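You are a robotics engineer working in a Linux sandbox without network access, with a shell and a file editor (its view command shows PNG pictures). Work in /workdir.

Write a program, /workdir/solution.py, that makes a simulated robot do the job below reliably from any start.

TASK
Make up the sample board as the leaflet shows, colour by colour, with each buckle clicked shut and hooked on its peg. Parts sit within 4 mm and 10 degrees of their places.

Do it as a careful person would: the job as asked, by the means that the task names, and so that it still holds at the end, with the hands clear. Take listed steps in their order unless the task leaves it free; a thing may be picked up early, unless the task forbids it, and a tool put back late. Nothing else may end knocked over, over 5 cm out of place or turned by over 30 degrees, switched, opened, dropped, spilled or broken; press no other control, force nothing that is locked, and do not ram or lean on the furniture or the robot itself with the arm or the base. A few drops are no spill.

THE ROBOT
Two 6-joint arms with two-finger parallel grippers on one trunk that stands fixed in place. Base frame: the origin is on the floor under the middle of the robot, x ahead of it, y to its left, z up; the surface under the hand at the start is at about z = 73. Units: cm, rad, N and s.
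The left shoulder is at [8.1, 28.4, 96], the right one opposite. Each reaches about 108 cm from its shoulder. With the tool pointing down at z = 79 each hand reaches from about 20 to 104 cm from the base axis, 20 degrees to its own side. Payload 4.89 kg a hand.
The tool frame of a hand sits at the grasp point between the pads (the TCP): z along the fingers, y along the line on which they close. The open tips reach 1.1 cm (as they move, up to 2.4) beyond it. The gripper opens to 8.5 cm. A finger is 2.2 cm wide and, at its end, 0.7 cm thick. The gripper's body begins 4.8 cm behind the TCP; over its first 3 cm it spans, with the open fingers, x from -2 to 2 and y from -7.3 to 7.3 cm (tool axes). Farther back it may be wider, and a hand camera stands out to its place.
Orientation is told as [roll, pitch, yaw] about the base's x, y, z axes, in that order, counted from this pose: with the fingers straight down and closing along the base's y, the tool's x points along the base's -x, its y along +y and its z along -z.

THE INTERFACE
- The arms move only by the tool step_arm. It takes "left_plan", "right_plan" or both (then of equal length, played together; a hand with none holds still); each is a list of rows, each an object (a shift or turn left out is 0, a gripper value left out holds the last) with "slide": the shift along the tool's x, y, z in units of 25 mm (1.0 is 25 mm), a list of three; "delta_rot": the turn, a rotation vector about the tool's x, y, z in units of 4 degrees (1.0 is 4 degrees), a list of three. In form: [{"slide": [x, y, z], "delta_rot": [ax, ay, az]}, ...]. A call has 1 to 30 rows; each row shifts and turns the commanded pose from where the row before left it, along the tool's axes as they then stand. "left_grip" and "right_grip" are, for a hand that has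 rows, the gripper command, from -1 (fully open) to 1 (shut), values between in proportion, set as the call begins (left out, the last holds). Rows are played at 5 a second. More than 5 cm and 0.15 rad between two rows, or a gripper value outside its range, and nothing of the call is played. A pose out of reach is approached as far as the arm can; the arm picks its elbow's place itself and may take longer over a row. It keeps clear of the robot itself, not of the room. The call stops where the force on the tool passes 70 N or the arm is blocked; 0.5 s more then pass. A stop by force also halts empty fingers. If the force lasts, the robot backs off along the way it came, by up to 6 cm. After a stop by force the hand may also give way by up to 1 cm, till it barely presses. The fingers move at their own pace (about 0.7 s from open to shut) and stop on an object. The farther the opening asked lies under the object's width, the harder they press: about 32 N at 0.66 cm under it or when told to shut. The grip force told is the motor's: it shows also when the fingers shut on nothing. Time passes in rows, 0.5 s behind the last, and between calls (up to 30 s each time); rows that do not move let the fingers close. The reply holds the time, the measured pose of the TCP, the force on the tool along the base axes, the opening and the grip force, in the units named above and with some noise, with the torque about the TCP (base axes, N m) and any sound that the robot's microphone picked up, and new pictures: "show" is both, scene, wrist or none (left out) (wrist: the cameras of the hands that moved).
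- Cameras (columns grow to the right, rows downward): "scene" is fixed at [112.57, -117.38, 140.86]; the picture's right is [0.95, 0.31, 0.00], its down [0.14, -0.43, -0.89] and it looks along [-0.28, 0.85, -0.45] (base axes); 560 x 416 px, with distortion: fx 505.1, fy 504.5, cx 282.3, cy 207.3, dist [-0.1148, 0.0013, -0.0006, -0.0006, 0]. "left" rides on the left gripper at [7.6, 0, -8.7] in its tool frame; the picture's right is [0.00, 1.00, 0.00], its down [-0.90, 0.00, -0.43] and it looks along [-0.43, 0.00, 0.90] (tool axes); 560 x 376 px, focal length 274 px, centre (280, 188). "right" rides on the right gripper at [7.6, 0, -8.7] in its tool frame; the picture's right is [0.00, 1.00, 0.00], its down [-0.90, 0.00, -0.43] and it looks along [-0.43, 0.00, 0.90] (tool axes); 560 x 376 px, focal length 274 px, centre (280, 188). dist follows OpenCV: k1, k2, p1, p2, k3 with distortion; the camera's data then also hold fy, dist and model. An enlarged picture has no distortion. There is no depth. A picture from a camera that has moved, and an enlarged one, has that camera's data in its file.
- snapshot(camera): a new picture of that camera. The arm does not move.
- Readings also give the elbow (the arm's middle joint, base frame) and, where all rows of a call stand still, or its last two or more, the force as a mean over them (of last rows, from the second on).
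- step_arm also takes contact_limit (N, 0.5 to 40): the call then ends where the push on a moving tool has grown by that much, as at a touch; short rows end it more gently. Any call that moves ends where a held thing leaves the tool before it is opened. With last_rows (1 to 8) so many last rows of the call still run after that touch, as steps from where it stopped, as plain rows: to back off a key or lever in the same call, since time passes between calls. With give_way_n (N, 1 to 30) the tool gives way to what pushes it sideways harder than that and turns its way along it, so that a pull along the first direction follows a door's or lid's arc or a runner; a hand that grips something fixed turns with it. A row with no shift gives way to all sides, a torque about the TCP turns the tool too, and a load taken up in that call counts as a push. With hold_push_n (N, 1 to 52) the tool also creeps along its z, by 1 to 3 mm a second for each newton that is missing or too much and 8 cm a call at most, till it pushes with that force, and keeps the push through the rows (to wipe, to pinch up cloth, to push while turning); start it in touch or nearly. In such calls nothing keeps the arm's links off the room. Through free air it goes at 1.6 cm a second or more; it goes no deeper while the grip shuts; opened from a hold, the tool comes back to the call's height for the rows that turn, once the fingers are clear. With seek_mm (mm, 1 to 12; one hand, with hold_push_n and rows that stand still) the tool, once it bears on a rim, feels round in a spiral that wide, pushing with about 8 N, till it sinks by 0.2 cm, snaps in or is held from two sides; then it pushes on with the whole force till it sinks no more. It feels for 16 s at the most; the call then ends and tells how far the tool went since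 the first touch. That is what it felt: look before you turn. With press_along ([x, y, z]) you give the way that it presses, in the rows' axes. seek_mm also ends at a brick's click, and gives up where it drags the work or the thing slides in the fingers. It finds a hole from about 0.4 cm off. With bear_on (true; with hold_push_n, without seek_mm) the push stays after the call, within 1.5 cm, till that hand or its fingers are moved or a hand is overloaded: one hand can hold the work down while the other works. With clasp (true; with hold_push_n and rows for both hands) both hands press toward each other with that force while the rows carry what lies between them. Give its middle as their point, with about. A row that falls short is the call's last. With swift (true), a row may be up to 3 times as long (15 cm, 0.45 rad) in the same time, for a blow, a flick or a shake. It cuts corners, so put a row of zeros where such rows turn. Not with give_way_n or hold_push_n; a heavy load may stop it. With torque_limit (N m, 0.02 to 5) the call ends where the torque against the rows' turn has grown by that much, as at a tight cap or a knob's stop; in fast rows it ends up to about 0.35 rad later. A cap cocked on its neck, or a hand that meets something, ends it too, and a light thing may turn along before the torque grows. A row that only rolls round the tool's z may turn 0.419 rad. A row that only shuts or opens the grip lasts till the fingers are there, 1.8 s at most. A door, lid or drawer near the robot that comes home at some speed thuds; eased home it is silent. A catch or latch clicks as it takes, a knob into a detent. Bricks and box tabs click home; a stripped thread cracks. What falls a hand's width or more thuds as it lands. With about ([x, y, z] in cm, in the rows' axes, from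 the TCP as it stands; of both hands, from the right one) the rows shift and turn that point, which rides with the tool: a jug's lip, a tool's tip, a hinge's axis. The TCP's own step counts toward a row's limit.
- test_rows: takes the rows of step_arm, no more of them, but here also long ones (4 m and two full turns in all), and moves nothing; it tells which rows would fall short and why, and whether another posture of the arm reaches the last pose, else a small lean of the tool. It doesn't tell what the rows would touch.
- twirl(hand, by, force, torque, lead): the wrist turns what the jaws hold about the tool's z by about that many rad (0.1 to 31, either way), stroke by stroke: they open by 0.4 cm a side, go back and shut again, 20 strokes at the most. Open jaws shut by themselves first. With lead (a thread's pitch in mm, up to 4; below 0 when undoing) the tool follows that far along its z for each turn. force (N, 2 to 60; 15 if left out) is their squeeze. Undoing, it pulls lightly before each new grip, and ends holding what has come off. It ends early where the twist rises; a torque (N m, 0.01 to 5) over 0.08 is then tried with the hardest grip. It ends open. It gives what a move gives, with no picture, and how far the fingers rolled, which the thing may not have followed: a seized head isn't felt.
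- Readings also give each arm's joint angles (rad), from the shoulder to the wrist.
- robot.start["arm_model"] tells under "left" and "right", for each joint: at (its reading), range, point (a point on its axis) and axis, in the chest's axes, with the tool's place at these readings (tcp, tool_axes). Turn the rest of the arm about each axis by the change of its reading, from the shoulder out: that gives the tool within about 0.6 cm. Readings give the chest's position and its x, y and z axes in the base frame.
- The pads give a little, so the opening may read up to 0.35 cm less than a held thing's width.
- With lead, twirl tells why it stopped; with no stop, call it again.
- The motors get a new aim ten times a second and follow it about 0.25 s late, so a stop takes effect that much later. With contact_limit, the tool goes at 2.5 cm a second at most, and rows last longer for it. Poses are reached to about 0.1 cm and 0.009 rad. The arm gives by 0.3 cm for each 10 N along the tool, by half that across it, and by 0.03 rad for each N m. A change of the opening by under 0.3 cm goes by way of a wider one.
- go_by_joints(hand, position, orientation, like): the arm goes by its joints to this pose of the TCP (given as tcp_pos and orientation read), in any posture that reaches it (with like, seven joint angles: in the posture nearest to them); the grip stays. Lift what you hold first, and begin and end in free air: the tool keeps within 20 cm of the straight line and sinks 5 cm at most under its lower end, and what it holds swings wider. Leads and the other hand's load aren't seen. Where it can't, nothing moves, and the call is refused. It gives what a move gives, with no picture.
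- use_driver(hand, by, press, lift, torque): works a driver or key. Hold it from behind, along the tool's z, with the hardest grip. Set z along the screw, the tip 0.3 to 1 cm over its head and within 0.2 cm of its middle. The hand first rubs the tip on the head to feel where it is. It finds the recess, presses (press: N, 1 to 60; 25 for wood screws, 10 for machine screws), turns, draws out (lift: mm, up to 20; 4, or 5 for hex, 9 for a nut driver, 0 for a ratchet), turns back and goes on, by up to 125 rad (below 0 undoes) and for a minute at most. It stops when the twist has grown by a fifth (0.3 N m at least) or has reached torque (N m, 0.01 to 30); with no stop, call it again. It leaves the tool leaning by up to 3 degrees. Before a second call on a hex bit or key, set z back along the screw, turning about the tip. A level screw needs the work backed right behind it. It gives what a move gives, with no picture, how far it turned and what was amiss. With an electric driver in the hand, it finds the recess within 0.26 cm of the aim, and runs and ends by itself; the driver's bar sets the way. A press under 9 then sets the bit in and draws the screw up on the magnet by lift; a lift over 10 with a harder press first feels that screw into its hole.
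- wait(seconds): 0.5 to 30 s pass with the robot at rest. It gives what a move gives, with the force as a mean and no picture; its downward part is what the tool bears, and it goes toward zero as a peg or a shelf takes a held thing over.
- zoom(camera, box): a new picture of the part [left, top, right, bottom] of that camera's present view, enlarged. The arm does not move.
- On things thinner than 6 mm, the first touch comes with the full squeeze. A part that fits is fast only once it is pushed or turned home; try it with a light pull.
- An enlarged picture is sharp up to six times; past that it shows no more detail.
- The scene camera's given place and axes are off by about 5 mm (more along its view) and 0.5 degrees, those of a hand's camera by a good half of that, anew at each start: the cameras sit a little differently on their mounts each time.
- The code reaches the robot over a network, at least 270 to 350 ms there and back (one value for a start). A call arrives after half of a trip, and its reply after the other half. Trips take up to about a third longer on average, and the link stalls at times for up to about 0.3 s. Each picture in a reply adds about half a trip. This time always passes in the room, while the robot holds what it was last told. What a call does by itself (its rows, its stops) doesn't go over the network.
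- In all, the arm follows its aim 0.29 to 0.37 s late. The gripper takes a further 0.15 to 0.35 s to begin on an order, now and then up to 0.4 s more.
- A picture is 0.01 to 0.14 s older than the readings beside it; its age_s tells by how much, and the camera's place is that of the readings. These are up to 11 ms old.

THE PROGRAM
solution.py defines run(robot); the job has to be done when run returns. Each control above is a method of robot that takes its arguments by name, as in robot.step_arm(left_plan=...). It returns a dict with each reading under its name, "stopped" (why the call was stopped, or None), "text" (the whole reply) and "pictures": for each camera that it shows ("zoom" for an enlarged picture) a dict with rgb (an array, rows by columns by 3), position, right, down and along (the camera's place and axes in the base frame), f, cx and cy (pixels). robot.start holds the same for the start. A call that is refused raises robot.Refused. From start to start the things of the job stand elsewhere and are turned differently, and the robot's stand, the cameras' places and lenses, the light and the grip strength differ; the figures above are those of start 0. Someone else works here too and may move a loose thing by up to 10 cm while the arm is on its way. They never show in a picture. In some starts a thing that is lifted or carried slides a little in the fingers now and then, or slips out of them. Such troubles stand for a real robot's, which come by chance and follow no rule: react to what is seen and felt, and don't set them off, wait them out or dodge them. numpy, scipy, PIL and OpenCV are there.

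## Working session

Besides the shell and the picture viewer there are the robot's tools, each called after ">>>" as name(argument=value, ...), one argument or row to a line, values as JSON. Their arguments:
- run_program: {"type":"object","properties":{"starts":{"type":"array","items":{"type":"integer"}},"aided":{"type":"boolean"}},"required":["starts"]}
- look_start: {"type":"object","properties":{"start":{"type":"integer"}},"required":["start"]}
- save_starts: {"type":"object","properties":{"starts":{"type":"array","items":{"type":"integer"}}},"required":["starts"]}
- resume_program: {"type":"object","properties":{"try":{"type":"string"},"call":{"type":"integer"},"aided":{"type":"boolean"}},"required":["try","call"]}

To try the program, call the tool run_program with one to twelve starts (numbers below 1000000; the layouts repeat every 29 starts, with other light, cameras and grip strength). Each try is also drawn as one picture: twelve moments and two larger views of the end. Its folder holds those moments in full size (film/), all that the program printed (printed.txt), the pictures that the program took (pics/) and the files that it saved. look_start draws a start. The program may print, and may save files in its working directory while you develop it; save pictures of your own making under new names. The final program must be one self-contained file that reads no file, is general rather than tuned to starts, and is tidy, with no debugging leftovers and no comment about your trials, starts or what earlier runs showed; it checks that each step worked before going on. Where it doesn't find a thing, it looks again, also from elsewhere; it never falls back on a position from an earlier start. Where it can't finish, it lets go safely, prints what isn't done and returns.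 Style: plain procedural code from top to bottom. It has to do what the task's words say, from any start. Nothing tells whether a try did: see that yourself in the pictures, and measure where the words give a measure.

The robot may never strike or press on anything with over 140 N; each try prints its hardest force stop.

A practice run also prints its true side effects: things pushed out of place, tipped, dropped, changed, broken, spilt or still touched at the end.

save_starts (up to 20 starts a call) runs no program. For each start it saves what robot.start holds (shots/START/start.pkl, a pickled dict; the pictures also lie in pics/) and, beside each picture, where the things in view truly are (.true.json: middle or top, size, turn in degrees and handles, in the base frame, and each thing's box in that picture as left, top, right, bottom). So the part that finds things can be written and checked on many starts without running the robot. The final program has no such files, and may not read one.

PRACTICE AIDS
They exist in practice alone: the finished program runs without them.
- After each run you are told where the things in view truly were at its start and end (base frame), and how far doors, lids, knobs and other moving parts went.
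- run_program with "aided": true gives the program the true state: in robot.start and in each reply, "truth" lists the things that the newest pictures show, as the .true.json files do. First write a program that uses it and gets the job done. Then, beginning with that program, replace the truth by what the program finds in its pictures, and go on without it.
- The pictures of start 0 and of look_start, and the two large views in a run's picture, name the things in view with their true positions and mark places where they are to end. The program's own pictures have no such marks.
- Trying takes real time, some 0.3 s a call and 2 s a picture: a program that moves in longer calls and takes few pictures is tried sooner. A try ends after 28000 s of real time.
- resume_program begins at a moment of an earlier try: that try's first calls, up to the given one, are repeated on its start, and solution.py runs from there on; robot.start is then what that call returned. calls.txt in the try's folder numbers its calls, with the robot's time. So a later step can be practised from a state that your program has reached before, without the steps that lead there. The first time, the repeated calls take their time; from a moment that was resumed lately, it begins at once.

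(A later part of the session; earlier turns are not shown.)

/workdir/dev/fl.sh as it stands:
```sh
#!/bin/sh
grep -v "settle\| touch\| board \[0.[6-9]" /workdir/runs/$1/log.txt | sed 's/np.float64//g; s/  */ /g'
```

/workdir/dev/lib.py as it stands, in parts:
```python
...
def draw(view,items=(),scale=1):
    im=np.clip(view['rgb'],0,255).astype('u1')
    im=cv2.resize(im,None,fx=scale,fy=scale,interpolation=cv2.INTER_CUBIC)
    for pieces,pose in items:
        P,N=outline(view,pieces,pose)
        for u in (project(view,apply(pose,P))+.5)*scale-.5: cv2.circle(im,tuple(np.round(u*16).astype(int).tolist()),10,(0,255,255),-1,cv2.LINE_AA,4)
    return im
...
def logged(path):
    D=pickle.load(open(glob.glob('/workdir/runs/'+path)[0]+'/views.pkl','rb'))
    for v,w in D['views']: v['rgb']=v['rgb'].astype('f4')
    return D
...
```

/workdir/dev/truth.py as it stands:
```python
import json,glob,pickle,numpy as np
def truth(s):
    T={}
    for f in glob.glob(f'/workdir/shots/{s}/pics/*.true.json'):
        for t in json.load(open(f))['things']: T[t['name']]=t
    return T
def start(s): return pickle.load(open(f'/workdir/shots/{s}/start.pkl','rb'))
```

```bash
cd /workdir; for s in 51 52; do echo "=== $s"; dev/fl.sh 024_start$s | grep -v " part \| grip \|lower\|fit_in\|push_in\|heard\|fingers [0-9]\|PINCH\|UNSEATED\|SEATED" | cut -c1-170 | tail -n +8; done
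```

```text
=== 51
 109.6 c47 v13 scan ['yellow toggle', 'green toggle']
 116.3 c50 v14 scan ['green clip', 'red clip']
 132.4 c54 v15 scan ['blue sign', 'yellow socket', 'black socket']
 140.1 c57 v16 confirm black socket [0.86, 0.52, 0.59] err [-0.01 0.07 0.05] yaw -1 tilt 90/0
 145.3 c60 v17 scan ['red toggle']
 145.3 c60 v17 PLAN ('yellow socket', 'left', 'cost 0.2 lean 5', False) 0.3s
 185.6 c81 v20 PLAN ('black socket', 'right', 'cost 0.2 lean 5', False) 0.2s
 229.6 c99 v21 DROP black socket 0.52 [-6.93 3.04 4.51]
 229.6 c99 v21 TROUBLE hover test drop
 235.2 c103 v22 scan ['black socket err [ 0.28 0.21 -0.94] yaw 0 tilt 87/0']
 250.5 c109 v24 confirm black socket [0.79, 0.31, 0.42, 0.67, 0.51, 0.55, 'A0.81'] err [ 0.02 -0.03 0.02] yaw -0 tilt 87/3
 250.5 c109 v24 PLAN ('black socket', 'right', 'cost 0.7 lean 20', False) 0.4s
 292.9 c131 v27 PLAN ('green socket', 'right', 'cost 1.8 lean 35', False) 0.1s
 333.5 c153 v30 PLAN ('red socket', 'right', 'cost 2.0 lean 40', False) 0.1s
 376.0 c174 v33 PLAN ('green clip', 'right', 'cost 0.6 lean 0', False) 0.3s
 427.6 c200 v36 PLAN ('red clip', 'right', 'cost 0.7 lean 0', False) 0.2s
 456.3 c215 v37 DROP red clip 0.71 [-11.78 -5.63 4.99]
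 456.3 c215 v37 TROUBLE hover test drop
 462.1 c219 v38 scan ['red clip err [0.02 0.03 0.05] yaw 0 tilt 90/0']
 473.2 c225 v40 confirm red clip [0.84, 0.85, 'A0.82'] err [0.02 0.05 0.05] yaw 0 tilt 90/0
 473.2 c225 v40 PLAN ('red clip', 'right', 'cost 0.7 lean 0', False) 0.2s
 567.8 c276 v45 PLAN ('black clip', 'right', 'cost 0.7 lean 0', False) 0.1s
 641.0 c314 v50 PLAN ('yellow clip', 'right', 'cost 0.9 lean 5', False) 0.1s
 701.1 c345 v54 confirm red toggle [0.95] err [0.09 0.1 0. ] yaw 0 tilt 0/0
 706.4 c348 v55 confirm yellow toggle [0.97] err [0.13 0.08 0. ] yaw 1 tilt 0/0
 710.1 c351 v56 confirm green toggle [0.95] err [ 0.1 -0.02 -0. ] yaw 1 tilt 0/0
 710.1 c351 v56 PLAN ('yellow toggle', 'right', 'cost 0.3 lean 0', False) 1.9s
 756.8 c375 v59 confirm yellow toggle [0.97] err [-0. 0.03 0.01] yaw 0 tilt 0/0
 756.8 c375 v59 PLAN ('red toggle', 'left', 'cost 0.4 lean 0', False) 1.4s
 812.9 c400 v62 confirm red toggle [0.99] err [0.08 0.06 0.01] yaw 1 tilt 0/0
 812.9 c400 v62 PLAN ('green toggle', 'right', 'cost 0.7 lean 10', False) 1.1s
 845.3 c414 v63 ! stopped in row 8 (right hand): the held thing left the tool; the commanded pose is now the measured one [array([ 0.8, 0.3, -0.4])]
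 847.6 c414 v63 TROUBLE follow stopped in row 8 (right hand): the held thing left the tool; the commanded pose is now the measured one
 854.0 c418 v64 scan ['green toggle err [-0.08 0.08 0.05] yaw -0 tilt 91/90']
 865.0 c424 v66 confirm green toggle [0.95, 0.89, 0.97, 0.71, 'A0.93'] err [-0.14 0.07 0.05] yaw -1 tilt 91/90
 865.0 c424 v66 PLAN ('black toggle', 'right', 'cost 0.9 lean 20', False) 0.2s
 885.6 c435 v67 ! stopped in row 1 (right hand): the held thing left the tool; the commanded pose is now the measured one [array([-0.3, 0.2, -0.2])]
 886.6 c435 v67 TROUBLE follow stopped in row 1 (right hand): the held thing left the tool; the commanded pose is now the measured one
 892.3 c439 v68 scan ['black toggle err [0.23 0.07 0.05] yaw -2 tilt 91/90']
 904.9 c445 v70 confirm black toggle [0.89, 0.94, 0.91, 0.94, 'A0.93'] err [-0.09 -0.03 0.05] yaw -0 tilt 91/90
 904.9 c445 v70 PLAN ('green toggle', 'right', 'cost 0.4 lean 60', array([56.7 , 6.78])) 1.5s
 959.0 c468 v73 confirm green toggle [0.95, 0.97] err [-0.1 0.1 -0. ] yaw -0 tilt 0/0
 959.0 c468 v73 PLAN ('green toggle', 'right', 'cost 0.6 lean 10', False) 1.2s
1018.1 c495 v76 confirm green toggle [0.94] err [0.06 0.06 0.01] yaw 0 tilt 0/0
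1018.1 c495 v76 PLAN ('black toggle', 'right', 'cost 6.2 lean 75', array([56.7 , 6.78])) 1.3s
1069.5 c519 v79 confirm black toggle [0.82, 0.77, 0.85, 0.89, 'A0.79'] err [-0. -0.04 0.05] yaw -0 tilt 91/90
1069.5 c519 v79 PLAN ('black toggle', 'right', 'cost 0.4 lean 60', array([56.7 , 6.78])) 1.3s
1113.9 c539 v82 confirm black toggle [0.92, 0.97] err [-0.09 0.08 -0. ] yaw -1 tilt 0/0
1113.9 c539 v82 PLAN ('black toggle', 'right', 'cost 0.7 lean 10', False) 1.2s
1160.3 c562 v85 confirm black toggle [0.93] err [-0.02 0.04 0.01] yaw -1 tilt 0/0
1174.4 c566 v86 confirm blue sign [0.77] err [ 0.03 -0.05 -0. ] yaw 1 tilt 0/0
1174.4 c566 v86 PLAN ('blue sign', 'left', 'cost 0.2 lean 15', False) 0.0s
1204.4 c581 v87 DROP blue sign 0.18 [-31.17 15.69 12.13]
1204.4 c581 v87 TROUBLE hover test drop
1209.6 c585 v88 scan ['blue sign err [-0.01 0.04 -0. ] yaw 0 tilt 90/90']
1220.4 c591 v90 confirm blue sign [0.57, 0.58, 'A0.62'] err [-0.02 0. -0. ] yaw 0 tilt 90/90
1220.4 c591 v90 PLAN ('blue sign', 'left', 'cost 0.8 lean 90', False) 1.0s
1275.7 c613 v91 HANDOVER to right [58.29 -6.28 86.14]
1319.3 c632 v94 confirm blue sign [0.77, 0.91, 'A0.75'] err [ 0.03 0.04 -0.19] yaw 0 tilt 0/2
1325.0 c635 v95 INSPECT [0.97, 0.74, 0.96, 0.66, 0.72, 0.81, 0.77, 0.71, 0.71, 0.91, 0.87, 0.72, 0.68] []
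1332.4 c636 v95 END 
red socket [0.05 0.09 0.04] yaw 0 tilt 90 
yellow socket [-0.08 0.11 0.04] yaw 0 tilt 90 
green socket [-0.07 -0.02 -0.06] yaw -1 tilt 90 
black socket [-0.05 -0. 0.04] yaw -1 tilt 90 
red clip [0.01 0.02 0.04] yaw 0 tilt 90 
yellow clip [-0.12 0.04 0.04] yaw 0 tilt 90 
green clip [-0.04 -0.02 -0.06] yaw -1 tilt 90 
black clip [-0.09 -0.07 0.04] yaw -1 tilt 90 
red toggle [-0.01 -0.05 -0.01] yaw -1 tilt 0 
yellow toggle [ 0.07 0.04 -0.01] yaw 0 tilt 0 
green toggle [ 0.02 -0.02 -0.01] yaw -1 tilt 0 
black toggle [ 0.1 -0.07 -0.01] yaw 1 tilt 0 
blue sign [ 0.06 -0.02 -0.01] yaw -1 tilt 0
=== 52
 114.2 c47 v13 confirm black toggle [0.91] err [0.01 0.02 0. ] yaw -0 tilt 0/0
 120.2 c50 v14 scan ['green clip', 'yellow socket']
 127.1 c53 v15 scan ['blue sign', 'black socket']
 133.3 c56 v16 confirm black socket [0.91, 0.48, 0.56] err [-0.03 -0.02 0.05] yaw 0 tilt 90/0
 133.3 c56 v16 PLAN ('yellow socket', 'right', 'cost 0.1 lean 0', False) 0.3s
 162.4 c71 v17 DROP yellow socket 0.34 [-14.86 -5.55 4.52]
 162.4 c71 v17 TROUBLE hover test drop
 168.2 c75 v18 scan ['yellow socket err [ 0.03 -0.04 0.05] yaw -0 tilt 90/0']
 179.5 c81 v20 confirm yellow socket [0.93, 0.47, 0.53, 0.85, 0.53, 0.56, 'A0.91'] err [ 0.01 -0.05 0.05] yaw -1 tilt 90/0
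 179.5 c81 v20 PLAN ('black socket', 'right', 'cost 0.4 lean 10', False) 0.6s
 218.8 c100 v23 PLAN ('yellow socket', 'right', 'cost 0.9 lean 0', False) 0.6s
 257.3 c120 v26 PLAN ('red socket', 'right', 'cost 1.1 lean 35', False) 0.3s
 298.8 c141 v29 PLAN ('green socket', 'right', 'cost 1.3 lean 40', False) 0.1s
 354.0 c169 v32 PLAN ('red clip', 'right', 'cost 0.6 lean 0', False) 0.3s
 428.3 c206 v37 PLAN ('black clip', 'right', 'cost 0.6 lean 0', False) 0.2s
 460.7 c222 v38 DROP black clip 0.66 [13.8 -9.39 4.81]
 460.7 c222 v38 TROUBLE hover test drop
 466.5 c226 v39 scan ['black clip err [0.08 0.06 0.05] yaw 0 tilt 90/0']
 480.9 c232 v41 confirm black clip [0.82, 0.85, 'A0.85'] err [0.03 0.05 0.05] yaw 0 tilt 90/0
 480.9 c232 v41 PLAN ('black clip', 'right', 'cost 0.6 lean 0', False) 0.2s
 550.2 c268 v46 PLAN ('green clip', 'right', 'cost 0.7 lean 0', False) 0.1s
 600.0 c292 v49 PLAN ('yellow clip', 'right', 'cost 0.8 lean 15', False) 0.1s
 647.9 c316 v53 confirm red toggle [0.99] err [ 0.09 0.07 -0. ] yaw -0 tilt 0/0
 653.3 c319 v54 confirm yellow toggle [0.98] err [ 0.09 0.05 -0. ] yaw 0 tilt 0/0
 656.9 c322 v55 confirm green toggle [0.97] err [ 0.12 0.07 -0. ] yaw 1 tilt 0/0
 656.9 c322 v55 PLAN ('yellow toggle', 'right', 'cost 0.6 lean 10', False) 1.9s
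 699.2 c344 v58 confirm yellow toggle [1.0] err [0.06 0.03 0.01] yaw -0 tilt 0/0
 699.2 c344 v58 PLAN ('green toggle', 'right', 'cost 0.9 lean 10', False) 1.2s
 748.9 c365 v61 confirm green toggle [0.98] err [0.08 0.11 0.01] yaw 1 tilt 0/0
 748.9 c365 v61 PLAN ('black toggle', 'right', 'cost 0.9 lean 20', False) 0.7s
 793.4 c386 v64 confirm black toggle [0.98] err [-0.01 0.01 0.01] yaw -1 tilt 0/0
 793.4 c386 v64 PLAN ('red toggle', 'right', 'cost 2.4 lean 40', False) 0.1s
 821.9 c400 v65 DROP red toggle 0.78 [-7.15 5.59 8.77]
 821.9 c400 v65 TROUBLE hover test drop
 827.4 c404 v66 scan ['red toggle err [-0.04 0.09 -0.15] yaw -7 tilt 94/90']
 838.4 c410 v68 confirm red toggle [0.81, 0.93, 0.66, 0.83, 'A0.84'] err [ 0.09 -0.06 -0.15] yaw -8 tilt 94/90
 838.4 c410 v68 PLAN None 1.5s
 838.4 c410 v68 TROUBLE advance no hand can take: red toggle
 852.3 c416 v70 confirm red toggle [0.91, 0.75, 0.81, 0.72, 'A0.85'] err [ 0.02 -0.13 -0. ] yaw -7 tilt 94/91
 852.3 c416 v70 PLAN None 1.3s
 852.3 c416 v70 TROUBLE advance no hand can take: red toggle
 870.7 c421 v71 confirm blue sign [0.82] err [-0. -0.09 -0. ] yaw -0 tilt 0/0
 870.7 c421 v71 PLAN ('blue sign', 'left', 'cost 0.6 lean 40', False) 0.4s
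 900.4 c435 v72 DROP blue sign 0.32 [-21.69 5.47 6.97]
 900.4 c435 v72 TROUBLE hover test drop
 906.5 c439 v73 scan ['blue sign err [-0.01 -0.04 -0. ] yaw -0 tilt 0/0']
 918.2 c445 v75 confirm blue sign [0.64, 0.5, 'A0.84'] err [ 0.04 0.05 -0.06] yaw -0 tilt 0/1
 918.2 c445 v75 PLAN ('blue sign', 'left', 'cost 0.6 lean 40', False) 0.3s
 986.8 c474 v79 confirm blue sign [0.84, 0.88, 'A0.75'] err [ 0.06 0.08 -0.13] yaw -0 tilt 0/0
 992.9 c477 v80 INSPECT [0.32, 0.9, 0.81, 0.77, 0.91, 0.76, 0.84, 0.8, 0.75, 0.79, 0.97, 0.83, 0.98] ['red toggle']
1000.3 c478 v80 END 
red socket [-0.02 0.02 -0.06] yaw 0 tilt 90 
yellow socket [-0.01 0.13 0.04] yaw -1 tilt 90 
green socket [-0.06 0.03 0.04] yaw -1 tilt 90 
black socket [ 0.1 -0. -0.06] yaw 0 tilt 90 
red clip [ 0.06 -0.05 -0.06] yaw 0 tilt 90 
yellow clip [-0.07 0.06 0.04] yaw -1 tilt 90 
green clip [-0.05 0.03 0.04] yaw -1 tilt 90 
black clip [ 0.04 -0.07 -0.06] yaw 0 tilt 90 
red toggle [-4.19 5.25 -1.81] yaw -81 tilt 94 
yellow toggle [-0.03 -0.01 -0.01] yaw 0 tilt 0 
green toggle [ 0.06 0.03 -0.01] yaw -1 tilt 0 
black toggle [ 0.01 -0.07 -0.01] yaw 0 tilt 0 
blue sign [-0.05 -0.02 -0.01] yaw 0 tilt 0
```

```bash
cd /workdir; grep -l "slipped" runs/*/printed.txt | wc -l; ls runs | wc -l; grep -c "slipped" runs/*/printed.txt | grep -v ":0"
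```

```text
15
100
runs/016_start3/printed.txt:1
runs/017_start1/printed.txt:3
runs/018_start8/printed.txt:1
runs/020_start11/printed.txt:1
runs/020_start6/printed.txt:1
runs/022_start292/printed.txt:1
runs/023_start309/printed.txt:1
runs/024_start32/printed.txt:1
runs/024_start39/printed.txt:4
runs/024_start46/printed.txt:6
runs/024_start51/printed.txt:5
runs/024_start52/printed.txt:4
runs/024_start53/printed.txt:4
runs/024_start54/printed.txt:4
runs/024_start55/printed.txt:2
```

```bash
cd /workdir; for s in 53 46; do echo "=== $s"; dev/fl.sh 024_start$s | grep -A7 "DROP\|held thing left" | grep -v " grip \|lower\|fit_in\|push_in\|heard\|fingers [0-9]\|PINCH\|test drop" | cut -c1-170; dev/fl.sh 024_start$s | grep -A14 END | awk '{print}' | grep -v "\[ \?-\?0\.[0-2][0-9]\? \+-\?0\.[0-9]\+ -\?0" ; done
```

```text
=== 53
 161.6 c73 v17 DROP yellow socket 0.92 [-3.57 -0.28 5.08]
 179.7 c79 v18 scan ['yellow socket err [-0.01 0.17 -0.64] yaw 3 tilt 90/0']
 190.4 c85 v20 confirm yellow socket [0.48, 0.3, 0.27, 0.41, 0.32, 0.36, 'A0.76'] err [ 0.03 0.06 -0.08] yaw 0 tilt 90/17
 190.4 c85 v20 PLAN ('black socket', 'right', 'cost 0.7 lean 0', False) 1.1s
 199.8 c90 v21 part black socket [0.9] moved [ 0. -0.01] err [-0.05 0. 0.05] yaw -1 tilt 90/0
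--
 485.4 c232 v35 DROP green clip 0.15 [-24.23 -23.89 4.06]
 490.9 c236 v36 scan ['green clip err [ 0.03 -0.01 0.05] yaw -0 tilt 90/0']
 501.7 c242 v38 confirm green clip [0.85, 0.88, 'A0.87'] err [-0. 0. 0.05] yaw -1 tilt 90/0
 501.7 c242 v38 PLAN ('green clip', 'right', 'cost 0.5 lean 0', False) 0.3s
 510.5 c247 v39 part green clip [0.84] moved [-0.02 0.03] err [-0.02 0.03 0.05] yaw -1 tilt 90/0
--
1006.0 c507 v74 DROP yellow toggle 0.84 [-3.7 3.29 6.02]
1291.1 c658 v120 PLAN ('black toggle', 'right', 'cost 0.6 lean 10', False) 1.0s
1301.8 c663 v121 part black toggle [0.99] moved [-0.02 -0.03] err [ 0.01 0.03 -0. ] yaw -0 tilt 0/0
1352.5 c687 v123 confirm black toggle [0.99] err [0.06 0.1 0.01] yaw -0 tilt 0/0
--
1396.3 c706 v125 DROP blue sign 0.42 [-17.02 15.43 11.88]
1401.4 c710 v126 scan ['blue sign err [-0.06 -0.04 -0. ] yaw -0 tilt 0/0']
1413.0 c716 v128 confirm blue sign [0.79, 0.71, 'A0.86'] err [-0.05 -0.03 -0.03] yaw -0 tilt 0/1
1413.0 c716 v128 PLAN ('blue sign', 'left', 'cost 0.1 lean 10', False) 0.0s
1423.3 c721 v129 part blue sign [0.73] moved [0. 0.01] err [-0.04 -0. -0.03] yaw -0 tilt 0/0
1488.7 c749 v133 END 
yellow toggle [-0.78 -4.39 1.29] yaw 11 tilt 0 
=== 46
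 228.4 c101 v21 DROP yellow socket 0.84 [-4.17 -1.35 5.18]
 234.5 c105 v22 scan ['yellow socket err [-0.03 -0.07 0.06] yaw -0 tilt 90/0']
 245.1 c111 v24 confirm yellow socket [0.86, 0.57, 0.52, 0.88, 0.46, 0.61, 'A0.92'] err [-0.05 -0.05 0.06] yaw -0 tilt 90/0
 245.1 c111 v24 PLAN ('yellow socket', 'right', 'cost 0.1 lean 5', False) 0.2s
 255.6 c116 v25 part yellow socket [0.94] moved [0.03 0.01] err [-0.02 -0.03 0.06] yaw -0 tilt 90/0
--
 590.7 c287 v42 DROP yellow clip 0.68 [-3.13 -0.71 4.77]
 834.9 c432 v88 PLAN ('red clip', 'left', 'cost 1.3 lean 15', False) 0.2s
 853.1 c439 v89 part red clip [0.8] moved [-0.15 -0.03] err [-0.05 0.02 0.05] yaw -1 tilt 90/0
 907.3 c467 v91 part red clip [0.88] moved [-0. 0.11] err [0.05 0.03 0.06] yaw -0 tilt 90/0
 907.3 c467 v91 UNSEATED red clip [-0.08 -0.07] 0.1
--
1295.4 c668 v110 DROP red toggle 0.31 [ 5.23 -11.03 5.41]
1301.1 c672 v111 scan ['red toggle err [-0.02 0.09 0.05] yaw 0 tilt 91/90']
1311.5 c678 v113 confirm red toggle [0.92, 0.93, 0.94, 0.61, 'A0.87'] err [-0.09 0.08 0.05] yaw 0 tilt 91/90
1311.5 c678 v113 PLAN ('red toggle', 'right', 'cost 0.4 lean 60', array([60.6 , 1.58])) 1.1s
1322.3 c683 v114 part red toggle [0.98] moved [-0.03 0.02] err [-0.12 0.11 0.05] yaw -0 tilt 91/90
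1333.1 c689 v114 ! stopped in row 24 (right hand): the held thing left the tool; the commanded pose is now the measured one [array([-0.4, 0.3, -0.4])]
1338.6 c689 v114 TROUBLE follow stopped in row 24 (right hand): the held thing left the tool; the commanded pose is now the measured one
1345.8 c693 v115 scan ['red toggle err [-0.23 0.01 0.05] yaw 1 tilt 91/90']
1356.4 c699 v117 confirm red toggle [0.9, 0.97, 0.72, 0.95, 'A0.96'] err [0.06 0.03 0.05] yaw 1 tilt 91/90
1356.4 c699 v117 PLAN ('red toggle', 'left', 'cost 0.7 lean 60', array([64.6 , 3.58])) 1.2s
1378.9 c706 v118 part red toggle [0.91] moved [ 0.09 -0.04] err [ 0.15 -0.01 0.05] yaw 1 tilt 91/90
1389.9 c712 v118 ! stopped in row 15 (left hand): the held thing left the tool; the commanded pose is now the measured one [array([ 0.3, 0.5, -0.1])]
1393.7 c712 v118 TROUBLE follow stopped in row 15 (left hand): the held thing left the tool; the commanded pose is now the measured one
1400.6 c716 v119 scan ['red toggle err [-0.01 0.07 0.05] yaw -1 tilt 91/90']
1410.8 c722 v121 confirm red toggle [0.96, 0.58, 0.95, 0.84, 'A0.94'] err [-0.02 0.05 0.05] yaw -0 tilt 91/90
1410.8 c722 v121 PLAN ('red toggle', 'left', 'cost 0.4 lean 60', array([64.6 , 3.58])) 1.1s
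1425.6 c728 v122 part red toggle [0.98] moved [0.05 0.07] err [0.04 0.12 0.05] yaw -0 tilt 91/90
1477.1 c749 v125 confirm red toggle [0.94, 0.97, 0.98] err [ 0.02 -0.09 -0. ] yaw 0 tilt 0/0
1477.1 c749 v125 PLAN ('red toggle', 'right', 'cost 1.3 lean 30', False) 1.1s
1495.4 c755 v126 part red toggle [0.99] moved [0.02 0.03] err [ 0.04 -0.06 -0. ] yaw 0 tilt 0/0
--
1590.4 c798 v130 DROP blue sign 0.66 [-9.15 -4.1 11.96]
1623.7 c820 v137 scan ['blue sign err [ 0.12 -0.08 0.01] yaw -0 tilt 5/0']
1647.2 c828 v139 confirm blue sign [0.82, 0.7, 'A0.76'] err [ 0.12 -0.12 0.01] yaw -0 tilt 5/0
1647.2 c828 v139 PLAN ('blue sign', 'right', 'cost 0.2 lean 10', False) 0.0s
1668.3 c836 v140 part blue sign [0.88] moved [-0.01 -0.03] err [ 0.13 -0.17 0.01] yaw -0 tilt 5/1
1722.1 c861 v144 END 
yellow clip [1.74 2.93 1.24] yaw 25 tilt 90 
red toggle [-0.02 -0. -0.01] yaw 0 tilt 0 
```

```bash
cd /workdir; for s in 39 54; do echo "=== $s"; dev/fl.sh 024_start$s | grep -A7 "DROP\|held thing left" | grep -v " grip \|lower\|fit_in\|push_in\|heard\|fingers [0-9]\|PINCH\|test drop" | cut -c1-170; done; cat dev/replay.py dev/lib.py
```

```text
=== 39
 362.6 c155 v27 DROP green socket 0.34 [0.45 7.25 3.82]
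 372.4 c159 v28 scan ['green socket err [ 0.3 0.1 -1.24] yaw 1 tilt 81/0']
 383.1 c165 v30 confirm green socket [0.46, 0.23, 0.34, 0.51, 0.42, 0.48, 'A0.86'] err [-0.04 0.03 -0.06] yaw 1 tilt 81/10
 383.1 c165 v30 PLAN ('green socket', 'right', 'cost 0.9 lean 5', False) 0.2s
 391.9 c170 v31 part green socket [0.92] moved [0.01 0.01] err [-0.03 0.04 -0.06] yaw 0 tilt 81/10
--
 467.7 c204 v34 DROP green clip 0.98 [ 3.56 -6.19 5.22]
 476.4 c208 v35 scan ['green clip err [-0.06 -0. 0.06] yaw -0 tilt 90/0']
 486.7 c214 v37 confirm green clip [0.83, 0.73, 'A0.78'] err [-0.05 -0.01 0.06] yaw 0 tilt 90/0
 486.7 c214 v37 PLAN ('green clip', 'right', 'cost 0.8 lean 15', False) 0.3s
 498.8 c219 v38 part green clip [0.54] moved [-0.1 -0.18] err [-0.15 -0.19 0.06] yaw 0 tilt 90/0
--
 989.1 c455 v67 DROP red toggle 0.18 [-17.34 19.21 5.27]
 999.2 c462 v69 scan ['red toggle err [ 0.42 0.13 -0.55] yaw 36 tilt 180/90']
1010.6 c468 v71 confirm red toggle [0.0, 0.0, 0.0, 0.0, 'A0.00'] LOST
1015.8 c471 v72 scan ['red toggle err [ 0.2 -0.07 -0.75] yaw 32 tilt 171/90']
1027.8 c477 v74 confirm red toggle [0.0, 0.0, 0.0, 0.0, 'A0.00'] LOST
1070.3 c494 v79 scan ['red toggle err [ 0.66 -0.1 -0.75] yaw 17 tilt 156/90']
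1095.8 c506 v83 confirm red toggle [0.56, 0.56, 0.2, 0.23, 'A0.43', 0.5, 0.48, 'A0.42', 0.21, 0.42, 'A0.47'] LOST
--
1230.0 c568 v94 DROP blue sign 0.38 [48.66 -2.7 6.96]
1584.1 c729 v141 INSPECT [0.99, 0.93, 0.72, 0.8, 0.58, 0.73, 0.86, 0.78, 0.86, 0.84, 0.85, 0.75, 0.81] ['red toggle']
1591.3 c730 v141 END 
red socket [-0.02 0.04 0.04] yaw 0 tilt 90 
yellow socket [-0.04 0.07 0.04] yaw 0 tilt 90 
green socket [-0.07 -0.04 -0.06] yaw -1 tilt 90 
black socket [ 0.04 -0.17 -0.06] yaw 0 tilt 90 
=== 54
 199.4 c93 v20 DROP black socket 0.79 [ 2.41 -2.35 4.91]
 205.0 c97 v21 scan ['black socket err [ 0.11 -0.06 -0.74] yaw -0 tilt 90/0']
 222.5 c103 v23 confirm black socket [0.56, 0.4, 0.46, 0.62, 0.5, 0.5, 'A0.86'] err [-0. -0.01 -0.08] yaw 0 tilt 90/20
 222.5 c103 v23 PLAN ('red socket', 'right', 'cost 2.0 lean 40', False) 0.5s
 233.7 c108 v24 part red socket [0.87, 0.47, 0.55] moved [ 0.01 -0.04] err [-0.09 -0.04 0.05] yaw -1 tilt 90/0
--
1211.8 c615 v53 DROP black clip 0.60 [14.28 -7.51 4.72]
1217.5 c619 v54 scan ['black clip err [0.01 0.02 0.05] yaw 0 tilt 90/0']
1233.9 c625 v56 confirm black clip [0.77, 0.89, 'A0.77'] err [0.01 0.02 0.05] yaw 0 tilt 90/0
1233.9 c625 v56 PLAN ('red clip', 'right', 'cost 0.8 lean 0', False) 0.3s
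1244.5 c630 v57 part red clip [0.87] moved [0.02 0.08] err [ 0.04 -0.03 0.05] yaw 0 tilt 90/0
--
1584.9 c806 v78 DROP yellow toggle 0.53 [-5.51 7.67 5.86]
1590.4 c810 v79 scan ['yellow toggle err [-0.07 -0.12 0.05] yaw 1 tilt 91/90']
1601.3 c816 v81 confirm yellow toggle [0.95, 0.85, 0.99, 0.9, 'A0.90'] err [0.14 0.11 0.05] yaw 1 tilt 91/90
1601.3 c816 v81 PLAN ('yellow toggle', 'right', 'cost 5.0 lean 90', array([ 81.38, -37.6 ])) 1.6s
1610.8 c821 v82 part yellow toggle [0.87] moved [-0. -0.] err [0.14 0.11 0.05] yaw 1 tilt 91/90
1650.2 c839 v84 confirm yellow toggle [0.72, 0.94, 0.72, 0.97, 'A0.91'] err [-0.01 0.11 0.05] yaw 1 tilt 91/90
1650.2 c839 v84 PLAN ('yellow toggle', 'right', 'cost 0.4 lean 60', array([ 81.38, -37.6 ])) 1.2s
--
1787.8 c900 v91 DROP blue sign 0.71 [-6.81 8.61 11.88]
1805.9 c906 v92 scan ['blue sign err [ 0.05 0.08 -0. ] yaw -1 tilt 90/90']
1816.7 c912 v94 confirm blue sign [0.55, 0.63, 'A0.66'] err [ 0.01 0.06 -0. ] yaw -0 tilt 90/90
1816.7 c912 v94 PLAN None 1.5s
1816.7 c912 v94 TROUBLE advance no hand can take: blue sign
1830.1 c918 v96 confirm blue sign [0.55, 0.53, 'A0.64'] err [ 0.09 0.17 -0.11] yaw -0 tilt 90/87
1830.1 c918 v96 PLAN None 1.4s
import sys,re,os,copy; sys.path.insert(0,'/workdir/dev')
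import lib; from lib import *
mode=sys.argv[1]
def find_edges2(measure, pixels, normals, reach):
    steps, strength = np.arange(-reach, reach + 1), np.nan_to_num(measure(pixels, normals, reach + 1))
    peaks = strength[:, 1:-1] >= np.maximum(strength[:, :-2], strength[:, 2:])
    best = np.argmax(strength[:, 1:-1] * peaks * np.exp(-0.5 * (steps / reach) ** 2), axis=1)
    before, peak, after = (strength[np.arange(len(best)), best + k] for k in range(3))
    fine = np.clip((before - after) / np.minimum(before - 2 * peak + after, -1e-9) / 2, -1, 1)
    return steps[best] + fine, peak >= np.maximum(1, np.maximum(before, after))
if mode=='peaks': lib.find_edges=find_edges2
out=[]; rng=np.random.default_rng(0)
S=[]; fp=lib.fit_part
def g(*a,**k):
    r=fp(*a,**k); S.append(r); return r
lib.fit_part=g
def err(v,p,P):
    t=v['truth'].get(NAMES[p])
    return None if not t else (middle(p,P)-t['centre'],(np.degrees(yaw_of(P))-t['yaw']+90)%180-90)
for d in sorted(glob.glob('/workdir/runs/02[01]_start*')):
    run=d.split('/')[-1]; D=logged(run); V=D['views']; L=open(d+'/log.txt').read().split('\n')
    first=min(int(re.search(r' v(\d+) ',l)[1]) for l in L if 'PLAN' in l)
    for l in L:
        m=re.search(r' v(\d+) +(?:part|TROUBLE check_part the) (\w+) (\w+)',l)
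        if m:
            i=int(m[1]); p=(m[2],m[3]); v,w0=V[i]
            for fake in (0,1):
                w=copy.deepcopy(w0); v=dict(v); board=on_board(w,w['parts'][p][:3,3])
                if board and not w['held'][v['hand']] and v['f']<300: lib.check_board(w,v)
                if fake:
                    a=rng.uniform(0,7); r=rng.uniform(2,5); w['parts'][p]=shift(r*np.cos(a),r*np.sin(a))@w['parts'][p]
                S.clear()
                try: lib.check_part(w,v,p); ok=True
                except Trouble: ok=False
                P,s=max(S,key=lambda e:e[1])
                out.append(('check',run,i,p,fake,board,ok,s,err(v,p,P)))
        m=re.search(r' v(\d+) scan',l)
        if m:
            i=int(m[1]); v,w=V[i]; w=copy.deepcopy(w); b=set(w['parts']); sought=missing(w)
            lib.scan(w,v,sought)
            for p in set(w['parts'])-b: out.append(('scan',run,i,p,err(v,p,w['parts'][p])))
        m=re.search(r' v(\d+) leaflet',l)
        if m:
            i=int(m[1]); v,w=V[i]; P,s=lib.spot_leaflet(w,v); out.append(('leaflet',run,i,P,s,V[-1][1]['leaflet']))
pickle.dump(out,open('/tmp/replay_%s.pkl'%mode,'wb'))
import sys,glob,pickle,time; sys.path.insert(0,'/workdir/dev')
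from util import save,tile
from truth import *
for f in sorted(glob.glob('/workdir/src/*.py')): exec(compile(open(f).read(),f,'exec'))
np.set_printoptions(precision=3,suppress=True,linewidth=200)
def dataset(path):
    D=pickle.load(open(path+'/views.pkl','rb'))
    for tag,v in D['views']: v['rgb']=v['rgb'].astype('f4')
    return D
def draw(view,items=(),scale=1):
    im=np.clip(view['rgb'],0,255).astype('u1')
    im=cv2.resize(im,None,fx=scale,fy=scale,interpolation=cv2.INTER_CUBIC)
    for pieces,pose in items:
        P,N=outline(view,pieces,pose)
        for u in (project(view,apply(pose,P))+.5)*scale-.5: cv2.circle(im,tuple(np.round(u*16).astype(int).tolist()),10,(0,255,255),-1,cv2.LINE_AA,4)
    return im
NAMES={(c,k):c+' '+n for c in COLOURS for k,n in (('socket','buckle socket'),('clip','buckle clip'),('toggle','cord toggle'))}
NAMES['blue','sign']='blue sign'
BYNAME={v:k for k,v in NAMES.items()}
def true_pose(T,part):
    t=T[NAMES[part]]; return standing(*t['centre'][:2],73.5 if part[1]=='sign' else 73,np.radians(t['yaw']))
def logged(path):
    D=pickle.load(open(glob.glob('/workdir/runs/'+path)[0]+'/views.pkl','rb'))
    for v,w in D['views']: v['rgb']=v['rgb'].astype('f4')
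    return D
def crop(v,items,pt,r=5,size=400):
    u=project(v,pt); h=r*pixels_per_cm(v,pt); sc=size/2/h
    im=draw(v,items,sc); c=((u+.5)*sc).astype(int); im=cv2.copyMakeBorder(im,size,size,size,size,cv2.BORDER_CONSTANT)
    return im[c[1]+size//2:c[1]+size//2+size,c[0]+size//2:c[0]+size//2+size]
def heldpose(v,w):
    p,g=w['held'][v['hand']]; return p,v['tool']@g
def agreement(v,part,P,scale=1,reach=0.1):
    im=cv2.resize(np.clip(v['rgb'],0,255).astype('u1'),None,fx=scale,fy=scale,interpolation=cv2.INTER_CUBIC)
    for pr in part_matches(v,part,P,reach):
        ok=pr['found']&(abs(misfit(pr,P))<0.035+2*pr['noise'])
        for u,o in zip((project(v,apply(P,pr['points']))+.5)*scale-.5,ok): cv2.circle(im,tuple(np.round(u*16).astype(int).tolist()),18,(0,255,255) if o else (255,0,255),-1,cv2.LINE_AA,4)
    return im
```

```bash
cd /workdir; cat dev/util.py; cat > /tmp/m.py <<'E'
import sys; sys.path.insert(0,'/workdir/dev')
from lib import *
ims=[]
for r,i in (('024_start53',75),('024_start46',43),('024_start52',66),('024_start54',92),('024_start39',69),('024_start55',-1)):
    V=logged(r)['views']; ims.append(cv2.resize(draw(V[i][0]),(660,443)))
cv2.imwrite('/tmp/a.png',np.vstack([np.hstack(ims[k:k+2]) for k in (0,2,4)])[...,::-1])
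E
OMP_NUM_THREADS=1 python3 /tmp/m.py
```

```text
import numpy as np, cv2, json, pickle, glob
from PIL import Image
from scipy.spatial.transform import Rotation as Rot
np.set_printoptions(precision=3,suppress=True,linewidth=200)
def load(f):
    f=f.replace('.png','')
    p={k:(np.array(v) if isinstance(v,list) else v) for k,v in json.load(open(f+'.json')).items()}
    p['rgb']=np.array(Image.open(f+'.png').convert('RGB')); return p
def proj(pic,P):
    d=np.asarray(P,float)-pic['position']; z=d@pic['along']
    x=(d@pic['right'])/z; y=(d@pic['down'])/z
    if 'dist' in pic:
        k=pic['dist']; r=x*x+y*y; s=1+k[0]*r+k[1]*r*r; x,y=x*s,y*s
    return np.stack([pic['cx']+pic['f']*x,pic['cy']+pic.get('fy',pic['f'])*y],-1)
def ortho(pic,c,yaw,z,hx,hy,ppc,grid=1):
    xs=np.arange(-hx*ppc,hx*ppc+1)/ppc; ys=-np.arange(-hy*ppc,hy*ppc+1)/ppc
    X,Y=np.meshgrid(xs,ys); a=np.radians(yaw)
    P=np.stack([c[0]+X*np.cos(a)-Y*np.sin(a),c[1]+X*np.sin(a)+Y*np.cos(a),z+0*X],-1)
    uv=(proj(pic,P)-.5).astype('f4')
    im=cv2.remap(pic['rgb'],uv[...,0],uv[...,1],cv2.INTER_CUBIC)
    if grid:
        o=im.copy()
        for x in np.arange(-int(hx/grid),int(hx/grid)+1)*grid:
            u=int(round((x+hx)*ppc)); cv2.line(o,(u,0),(u,im.shape[0]),(0,255,255),1); cv2.putText(im,'%g'%x,(u+1,10),0,.35,(0,0,255))
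        for y in np.arange(-int(hy/grid),int(hy/grid)+1)*grid:
            v=int(round((hy-y)*ppc)); cv2.line(o,(0,v),(im.shape[1],v),(0,255,255),1); cv2.putText(im,'%g'%y,(0,v-1),0,.35,(0,0,255))
        im=cv2.addWeighted(im,.75,o,.25,0)
    return im
def save(im,f='/tmp/a.png'): Image.fromarray(im).save(f)
def tile(ims,cols):
    h=max(i.shape[0] for i in ims); w=max(i.shape[1] for i in ims)
    M=np.zeros((h*((len(ims)+cols-1)//cols),w*cols,3),'u1')
    for k,i in enumerate(ims): M[k//cols*h:k//cols*h+i.shape[0],k%cols*w:k%cols*w+i.shape[1]]=i
    return M
```

View /tmp/a.png

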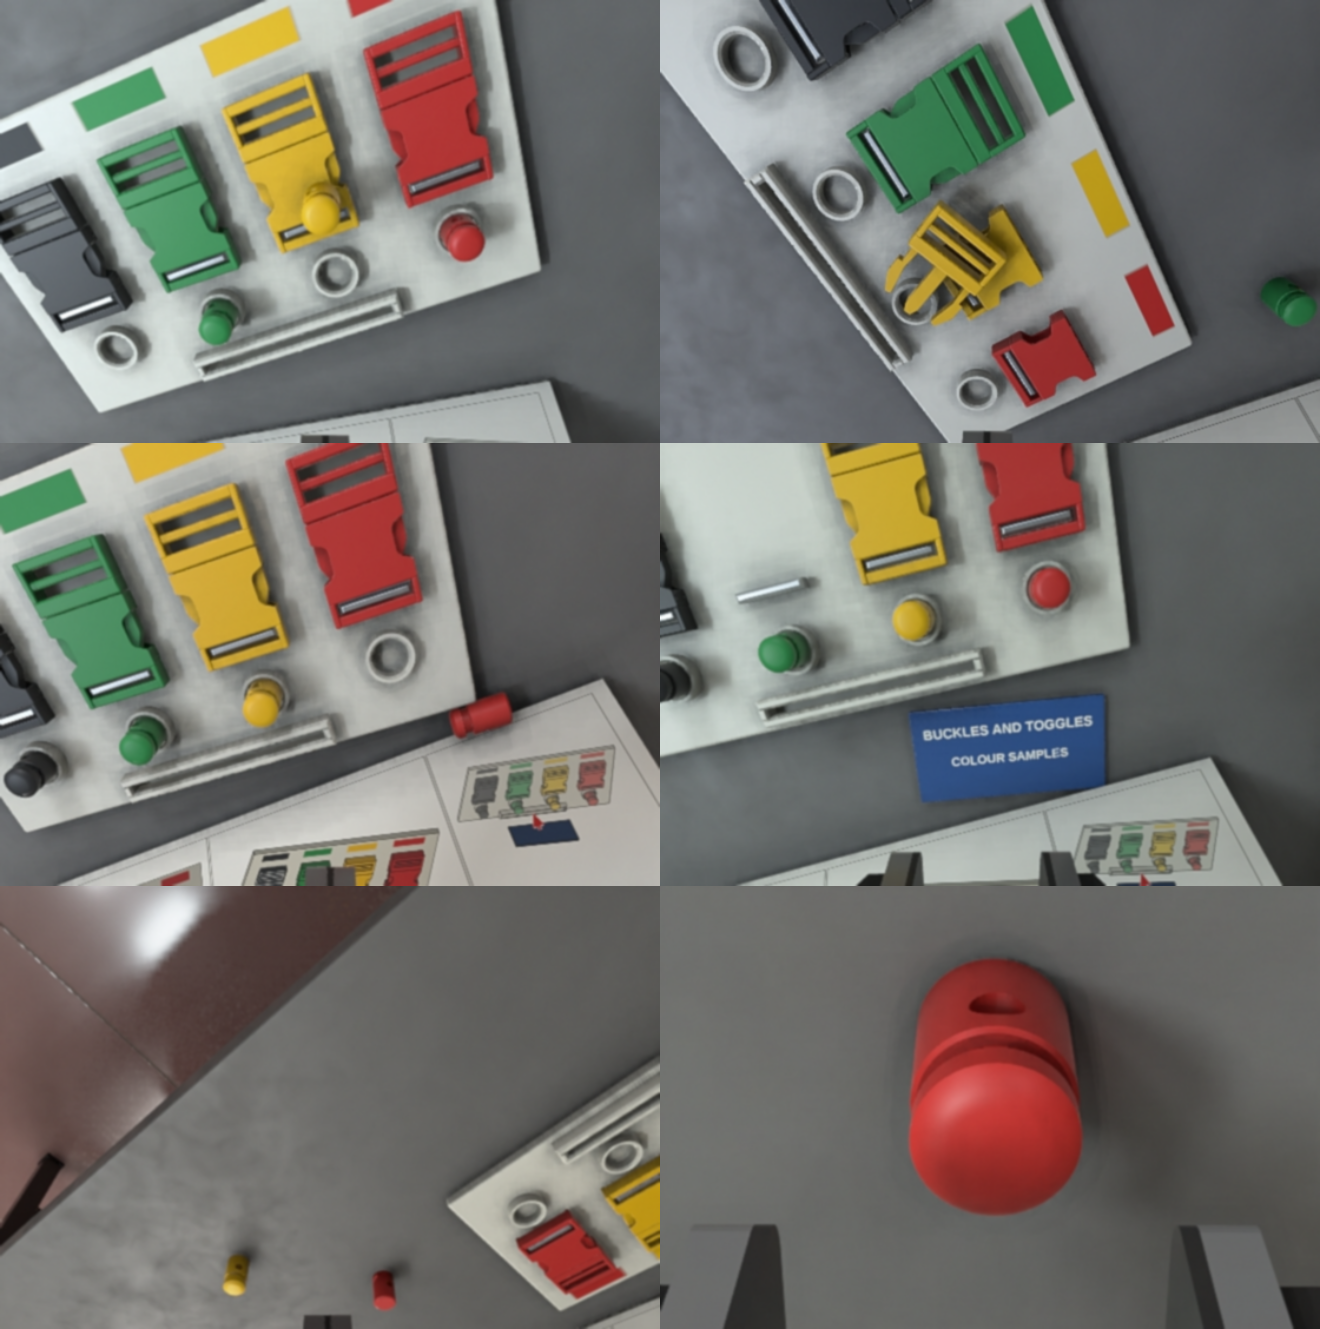

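```bash
cd /workdir; cat dev/dry.py dev/ed.py; cat dev/stress.py | head -40
```

```text
"""dry run: real planner/router, oracle vision. usage: dry.py [drop=kind] layouts..."""
import sys; sys.path.insert(0,'/workdir/dev')
import lib; from lib import *
from fake import Fake
from plantest import true_world
G=vars(lib); orig=dict(G)
def dry(s,drop=None,seed=0,verbose=False,W=None):
    rng=np.random.default_rng(seed+100*s); W=W or true_world(s); real=dict(W['parts']); msgs=[]; st={'drop':drop}
    G.update(orig)
    G['print']=lambda *a:msgs.append(str(a[0]))
    def tv(w,h,p=None):
        st['w']=w; t=tool_pose(w,h); return {**camera_at(w,h,t),'hand':h,'tool':t}
    G['take_view']=tv; G['make_view']=lambda *a:None; G['masked']=lambda w,v,p=None:v
    G['spot_board']=lambda w,v:W['board']; G['fit_board']=lambda *a,**k:(W['board'],1); G['spot_leaflet']=G['fit_leaflet']=lambda *a:(W['leaflet'],1)
    G['calibrate']=lambda *a:0; G['right_way_up']=lambda v,p:p; G['sightings']=lambda *a:[]
    def scan(w,v,parts):
        for p in parts:
            u=project(v,middle(p,real[p]))
            if (u>20).all() and (u<PICTURE-20).all(): note(w,p,real[p]); w['unsure'].add(p)
    G['scan']=scan
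    def fp(v,p,*a,**k): st['p']=p; return real[p],1
    G['fit_part']=G['fit_either_way']=G['fit_askew']=fp
    G['find_hole']=lambda v,P:(yaw_of(P)-np.pi/2,1)
    def sf(w,h,o):
        w['reply']=w['robot'].step_arm(**{h+'_plan':[{}],h+'_grip':1-max(o,.5)/4.27}); return BUCKLE_LENGTH if 7<o<7.5 else o
    G['set_fingers']=sf
    def co(w,h,width,re): sf(w,h,width); return True
    G['close_on']=co
    def rel(w,h,place):
        real[w['held'][h][0]]=place; msgs.append('down '+name(w['held'][h][0])) if not on_board(w,place[:3,3]) else 0; orig['release'](w,h,place)
    G['release']=rel
    def ho(w,h): r=orig['hand_over'](w,h); msgs.append('pass@%s'%tool_pose(w,r)[:3,3].round()); return r
    G['hand_over']=ho
    def sp(w,h):
        p=w['held'][h][0]
        if p[1]==st['drop']:
            st['drop']=None; a,b=middle(p,real[p]),(w['board']@seat(p))[:3,3]
            for i in range(500):
                c=a+(b-a)*rng.uniform(0,1)+rng.normal(0,3,3); ob=on_board(w,c*[1,1,0]+Z*75)
                P=standing(c[0],c[1],TABLE+BOARD_HEIGHT*ob,rng.uniform(0,7))@(tipped(p[1]) if p[1] in TALL else np.eye(4))
                V=apply(P,np.vstack(SHAPES[p[1]])); V=np.vstack([V+(V[k]-V)*t for k in range(0,len(V),max(1,len(V)//8)) for t in (.25,.5)]+[V])+Z*.05
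                if distance(V,obstacles(w,(p,'slab') if ob else (p,)))>0.1 and (not ob or on_board(w,middle(p,P))): break
            real[p]=P; w['last'][p]=middle(p,P); w['held'][h]=None; st['P']=P; raise Trouble('DROP %s %s'%(name(p),apply(inv(w['board']),middle(p,P)).round(1)))
        orig['seat_part'](w,h)
    G['seat_part']=sp
    if drop:
        kinds=['socket','clip','toggle','sign']; k=kinds.index(drop)
        def ready(w):
            orig['get_ready'](w)
            for p in PARTS:
                if kinds.index(p[1])<k: real[p]=w['parts'][p]=W['board']@seat(p); w['unsure'].discard(p); w['shut'].add(p[0]) if k>1 else 0
        G['get_ready']=ready
        def due(w): return [p for p in orig['due'](w) if p[1]==drop and (st['drop'] or p in w['last'] and p in w['astray'] and st['P'] is not None and p==st.setdefault('q',p))]
        G['due']=due
    R=Fake(s); t=time.time(); G['run'](R)
    return '%2d %3.0fs '%(s,time.time()-t)+'; '.join(m for m in msgs if not (drop and m.startswith(('Not done','The board'))))+(' => %s'%seated(st['w'],st['q']) if drop else '')
if __name__=='__main__':
    a=sys.argv[1:]; drop=a.pop(0) if a and not a[0].isdigit() else None
    for s in [int(x) for x in a] or range(29): print(dry(s%29,drop,s//29),flush=True)
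import glob
def _path(p): return glob.glob('/workdir/src/%s*'%p)[0] if p[0].isdigit() else '/workdir/'+p
def sub(p,*pairs):
    p=_path(p); s=open(p).read()
    for a,b in zip(pairs[::2],pairs[1::2]):
        assert s.count(a)==1,(p,s.count(a),a); s=s.replace(a,b)
    open(p,'w').write(s)
def between(p,a,b,new):
    p=_path(p); s=open(p).read(); i=s.index(a); j=s.index(b,i+1) if b else len(s); open(p,'w').write(s[:i]+new+s[j:])
"""usage: stress.py seeds... : dry runs on recombined layouts"""
import sys; sys.path.insert(0,'/workdir/dev')
from synth import *
import dry, plantest, traceback
SRC=[s for s in range(29) if s not in (19,22)]
def make(seed):
    rng=np.random.default_rng(seed); s=int(rng.choice([k for k in range(29)]+[19,3,13])); F=FR[s]
    for outer in range(200):
        W=dict(REAL[s]); O={}
        L=F@standing(rng.uniform(-4,4),rng.uniform(-4,4)*(s!=19),TABLE,rng.uniform(-.045,.045)); W['leaflet']=L
        for p in ['board']+PARTS[::-1][:1]+PARTS[:12]:
            for k in range(60):
                t=int(rng.choice(SRC)); P=inv(FR[t])@(REAL[t]['board'] if p=='board' else REAL[t]['parts'][p])
                yaw=yaw_of(P)+rng.normal(0,.1)+(rng.choice([0,np.pi/2,-np.pi/2,np.pi],p=[.85,.05,.05,.05]) if p=='board' else 0)
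                P=F@standing(*(P[:2,3]+rng.normal(0,1.2 if seed<100 else 2,2)),P[2,3],yaw)
                if reach(W,P)>(90.5 if p=="board" else 96 if p==SIGN else 107) or leafgap(L,p,P)<2: continue
                if all(gap(P,Q)[0]>30 or sep(p,P,q,Q)>1.9 for q,Q in O.items()): O[p]=P; break
            else: break
        else:
            W['board']=O.pop('board'); W['parts']=O; W['rest']=O[SIGN]; return s,W
if __name__=='__main__':
    a=sys.argv[1:]; drop=a.pop(0) if not a[0].isdigit() else None
    for seed in map(int,a):
        s,W=make(seed)
        try: r=dry.dry(s,drop,seed,W=W)
        except Exception: r='CRASH '+traceback.format_exc()
        print(seed,'by%d'%round(np.degrees(yaw_of(inv(W['leaflet'])@W['board']))),r,flush=True)
```

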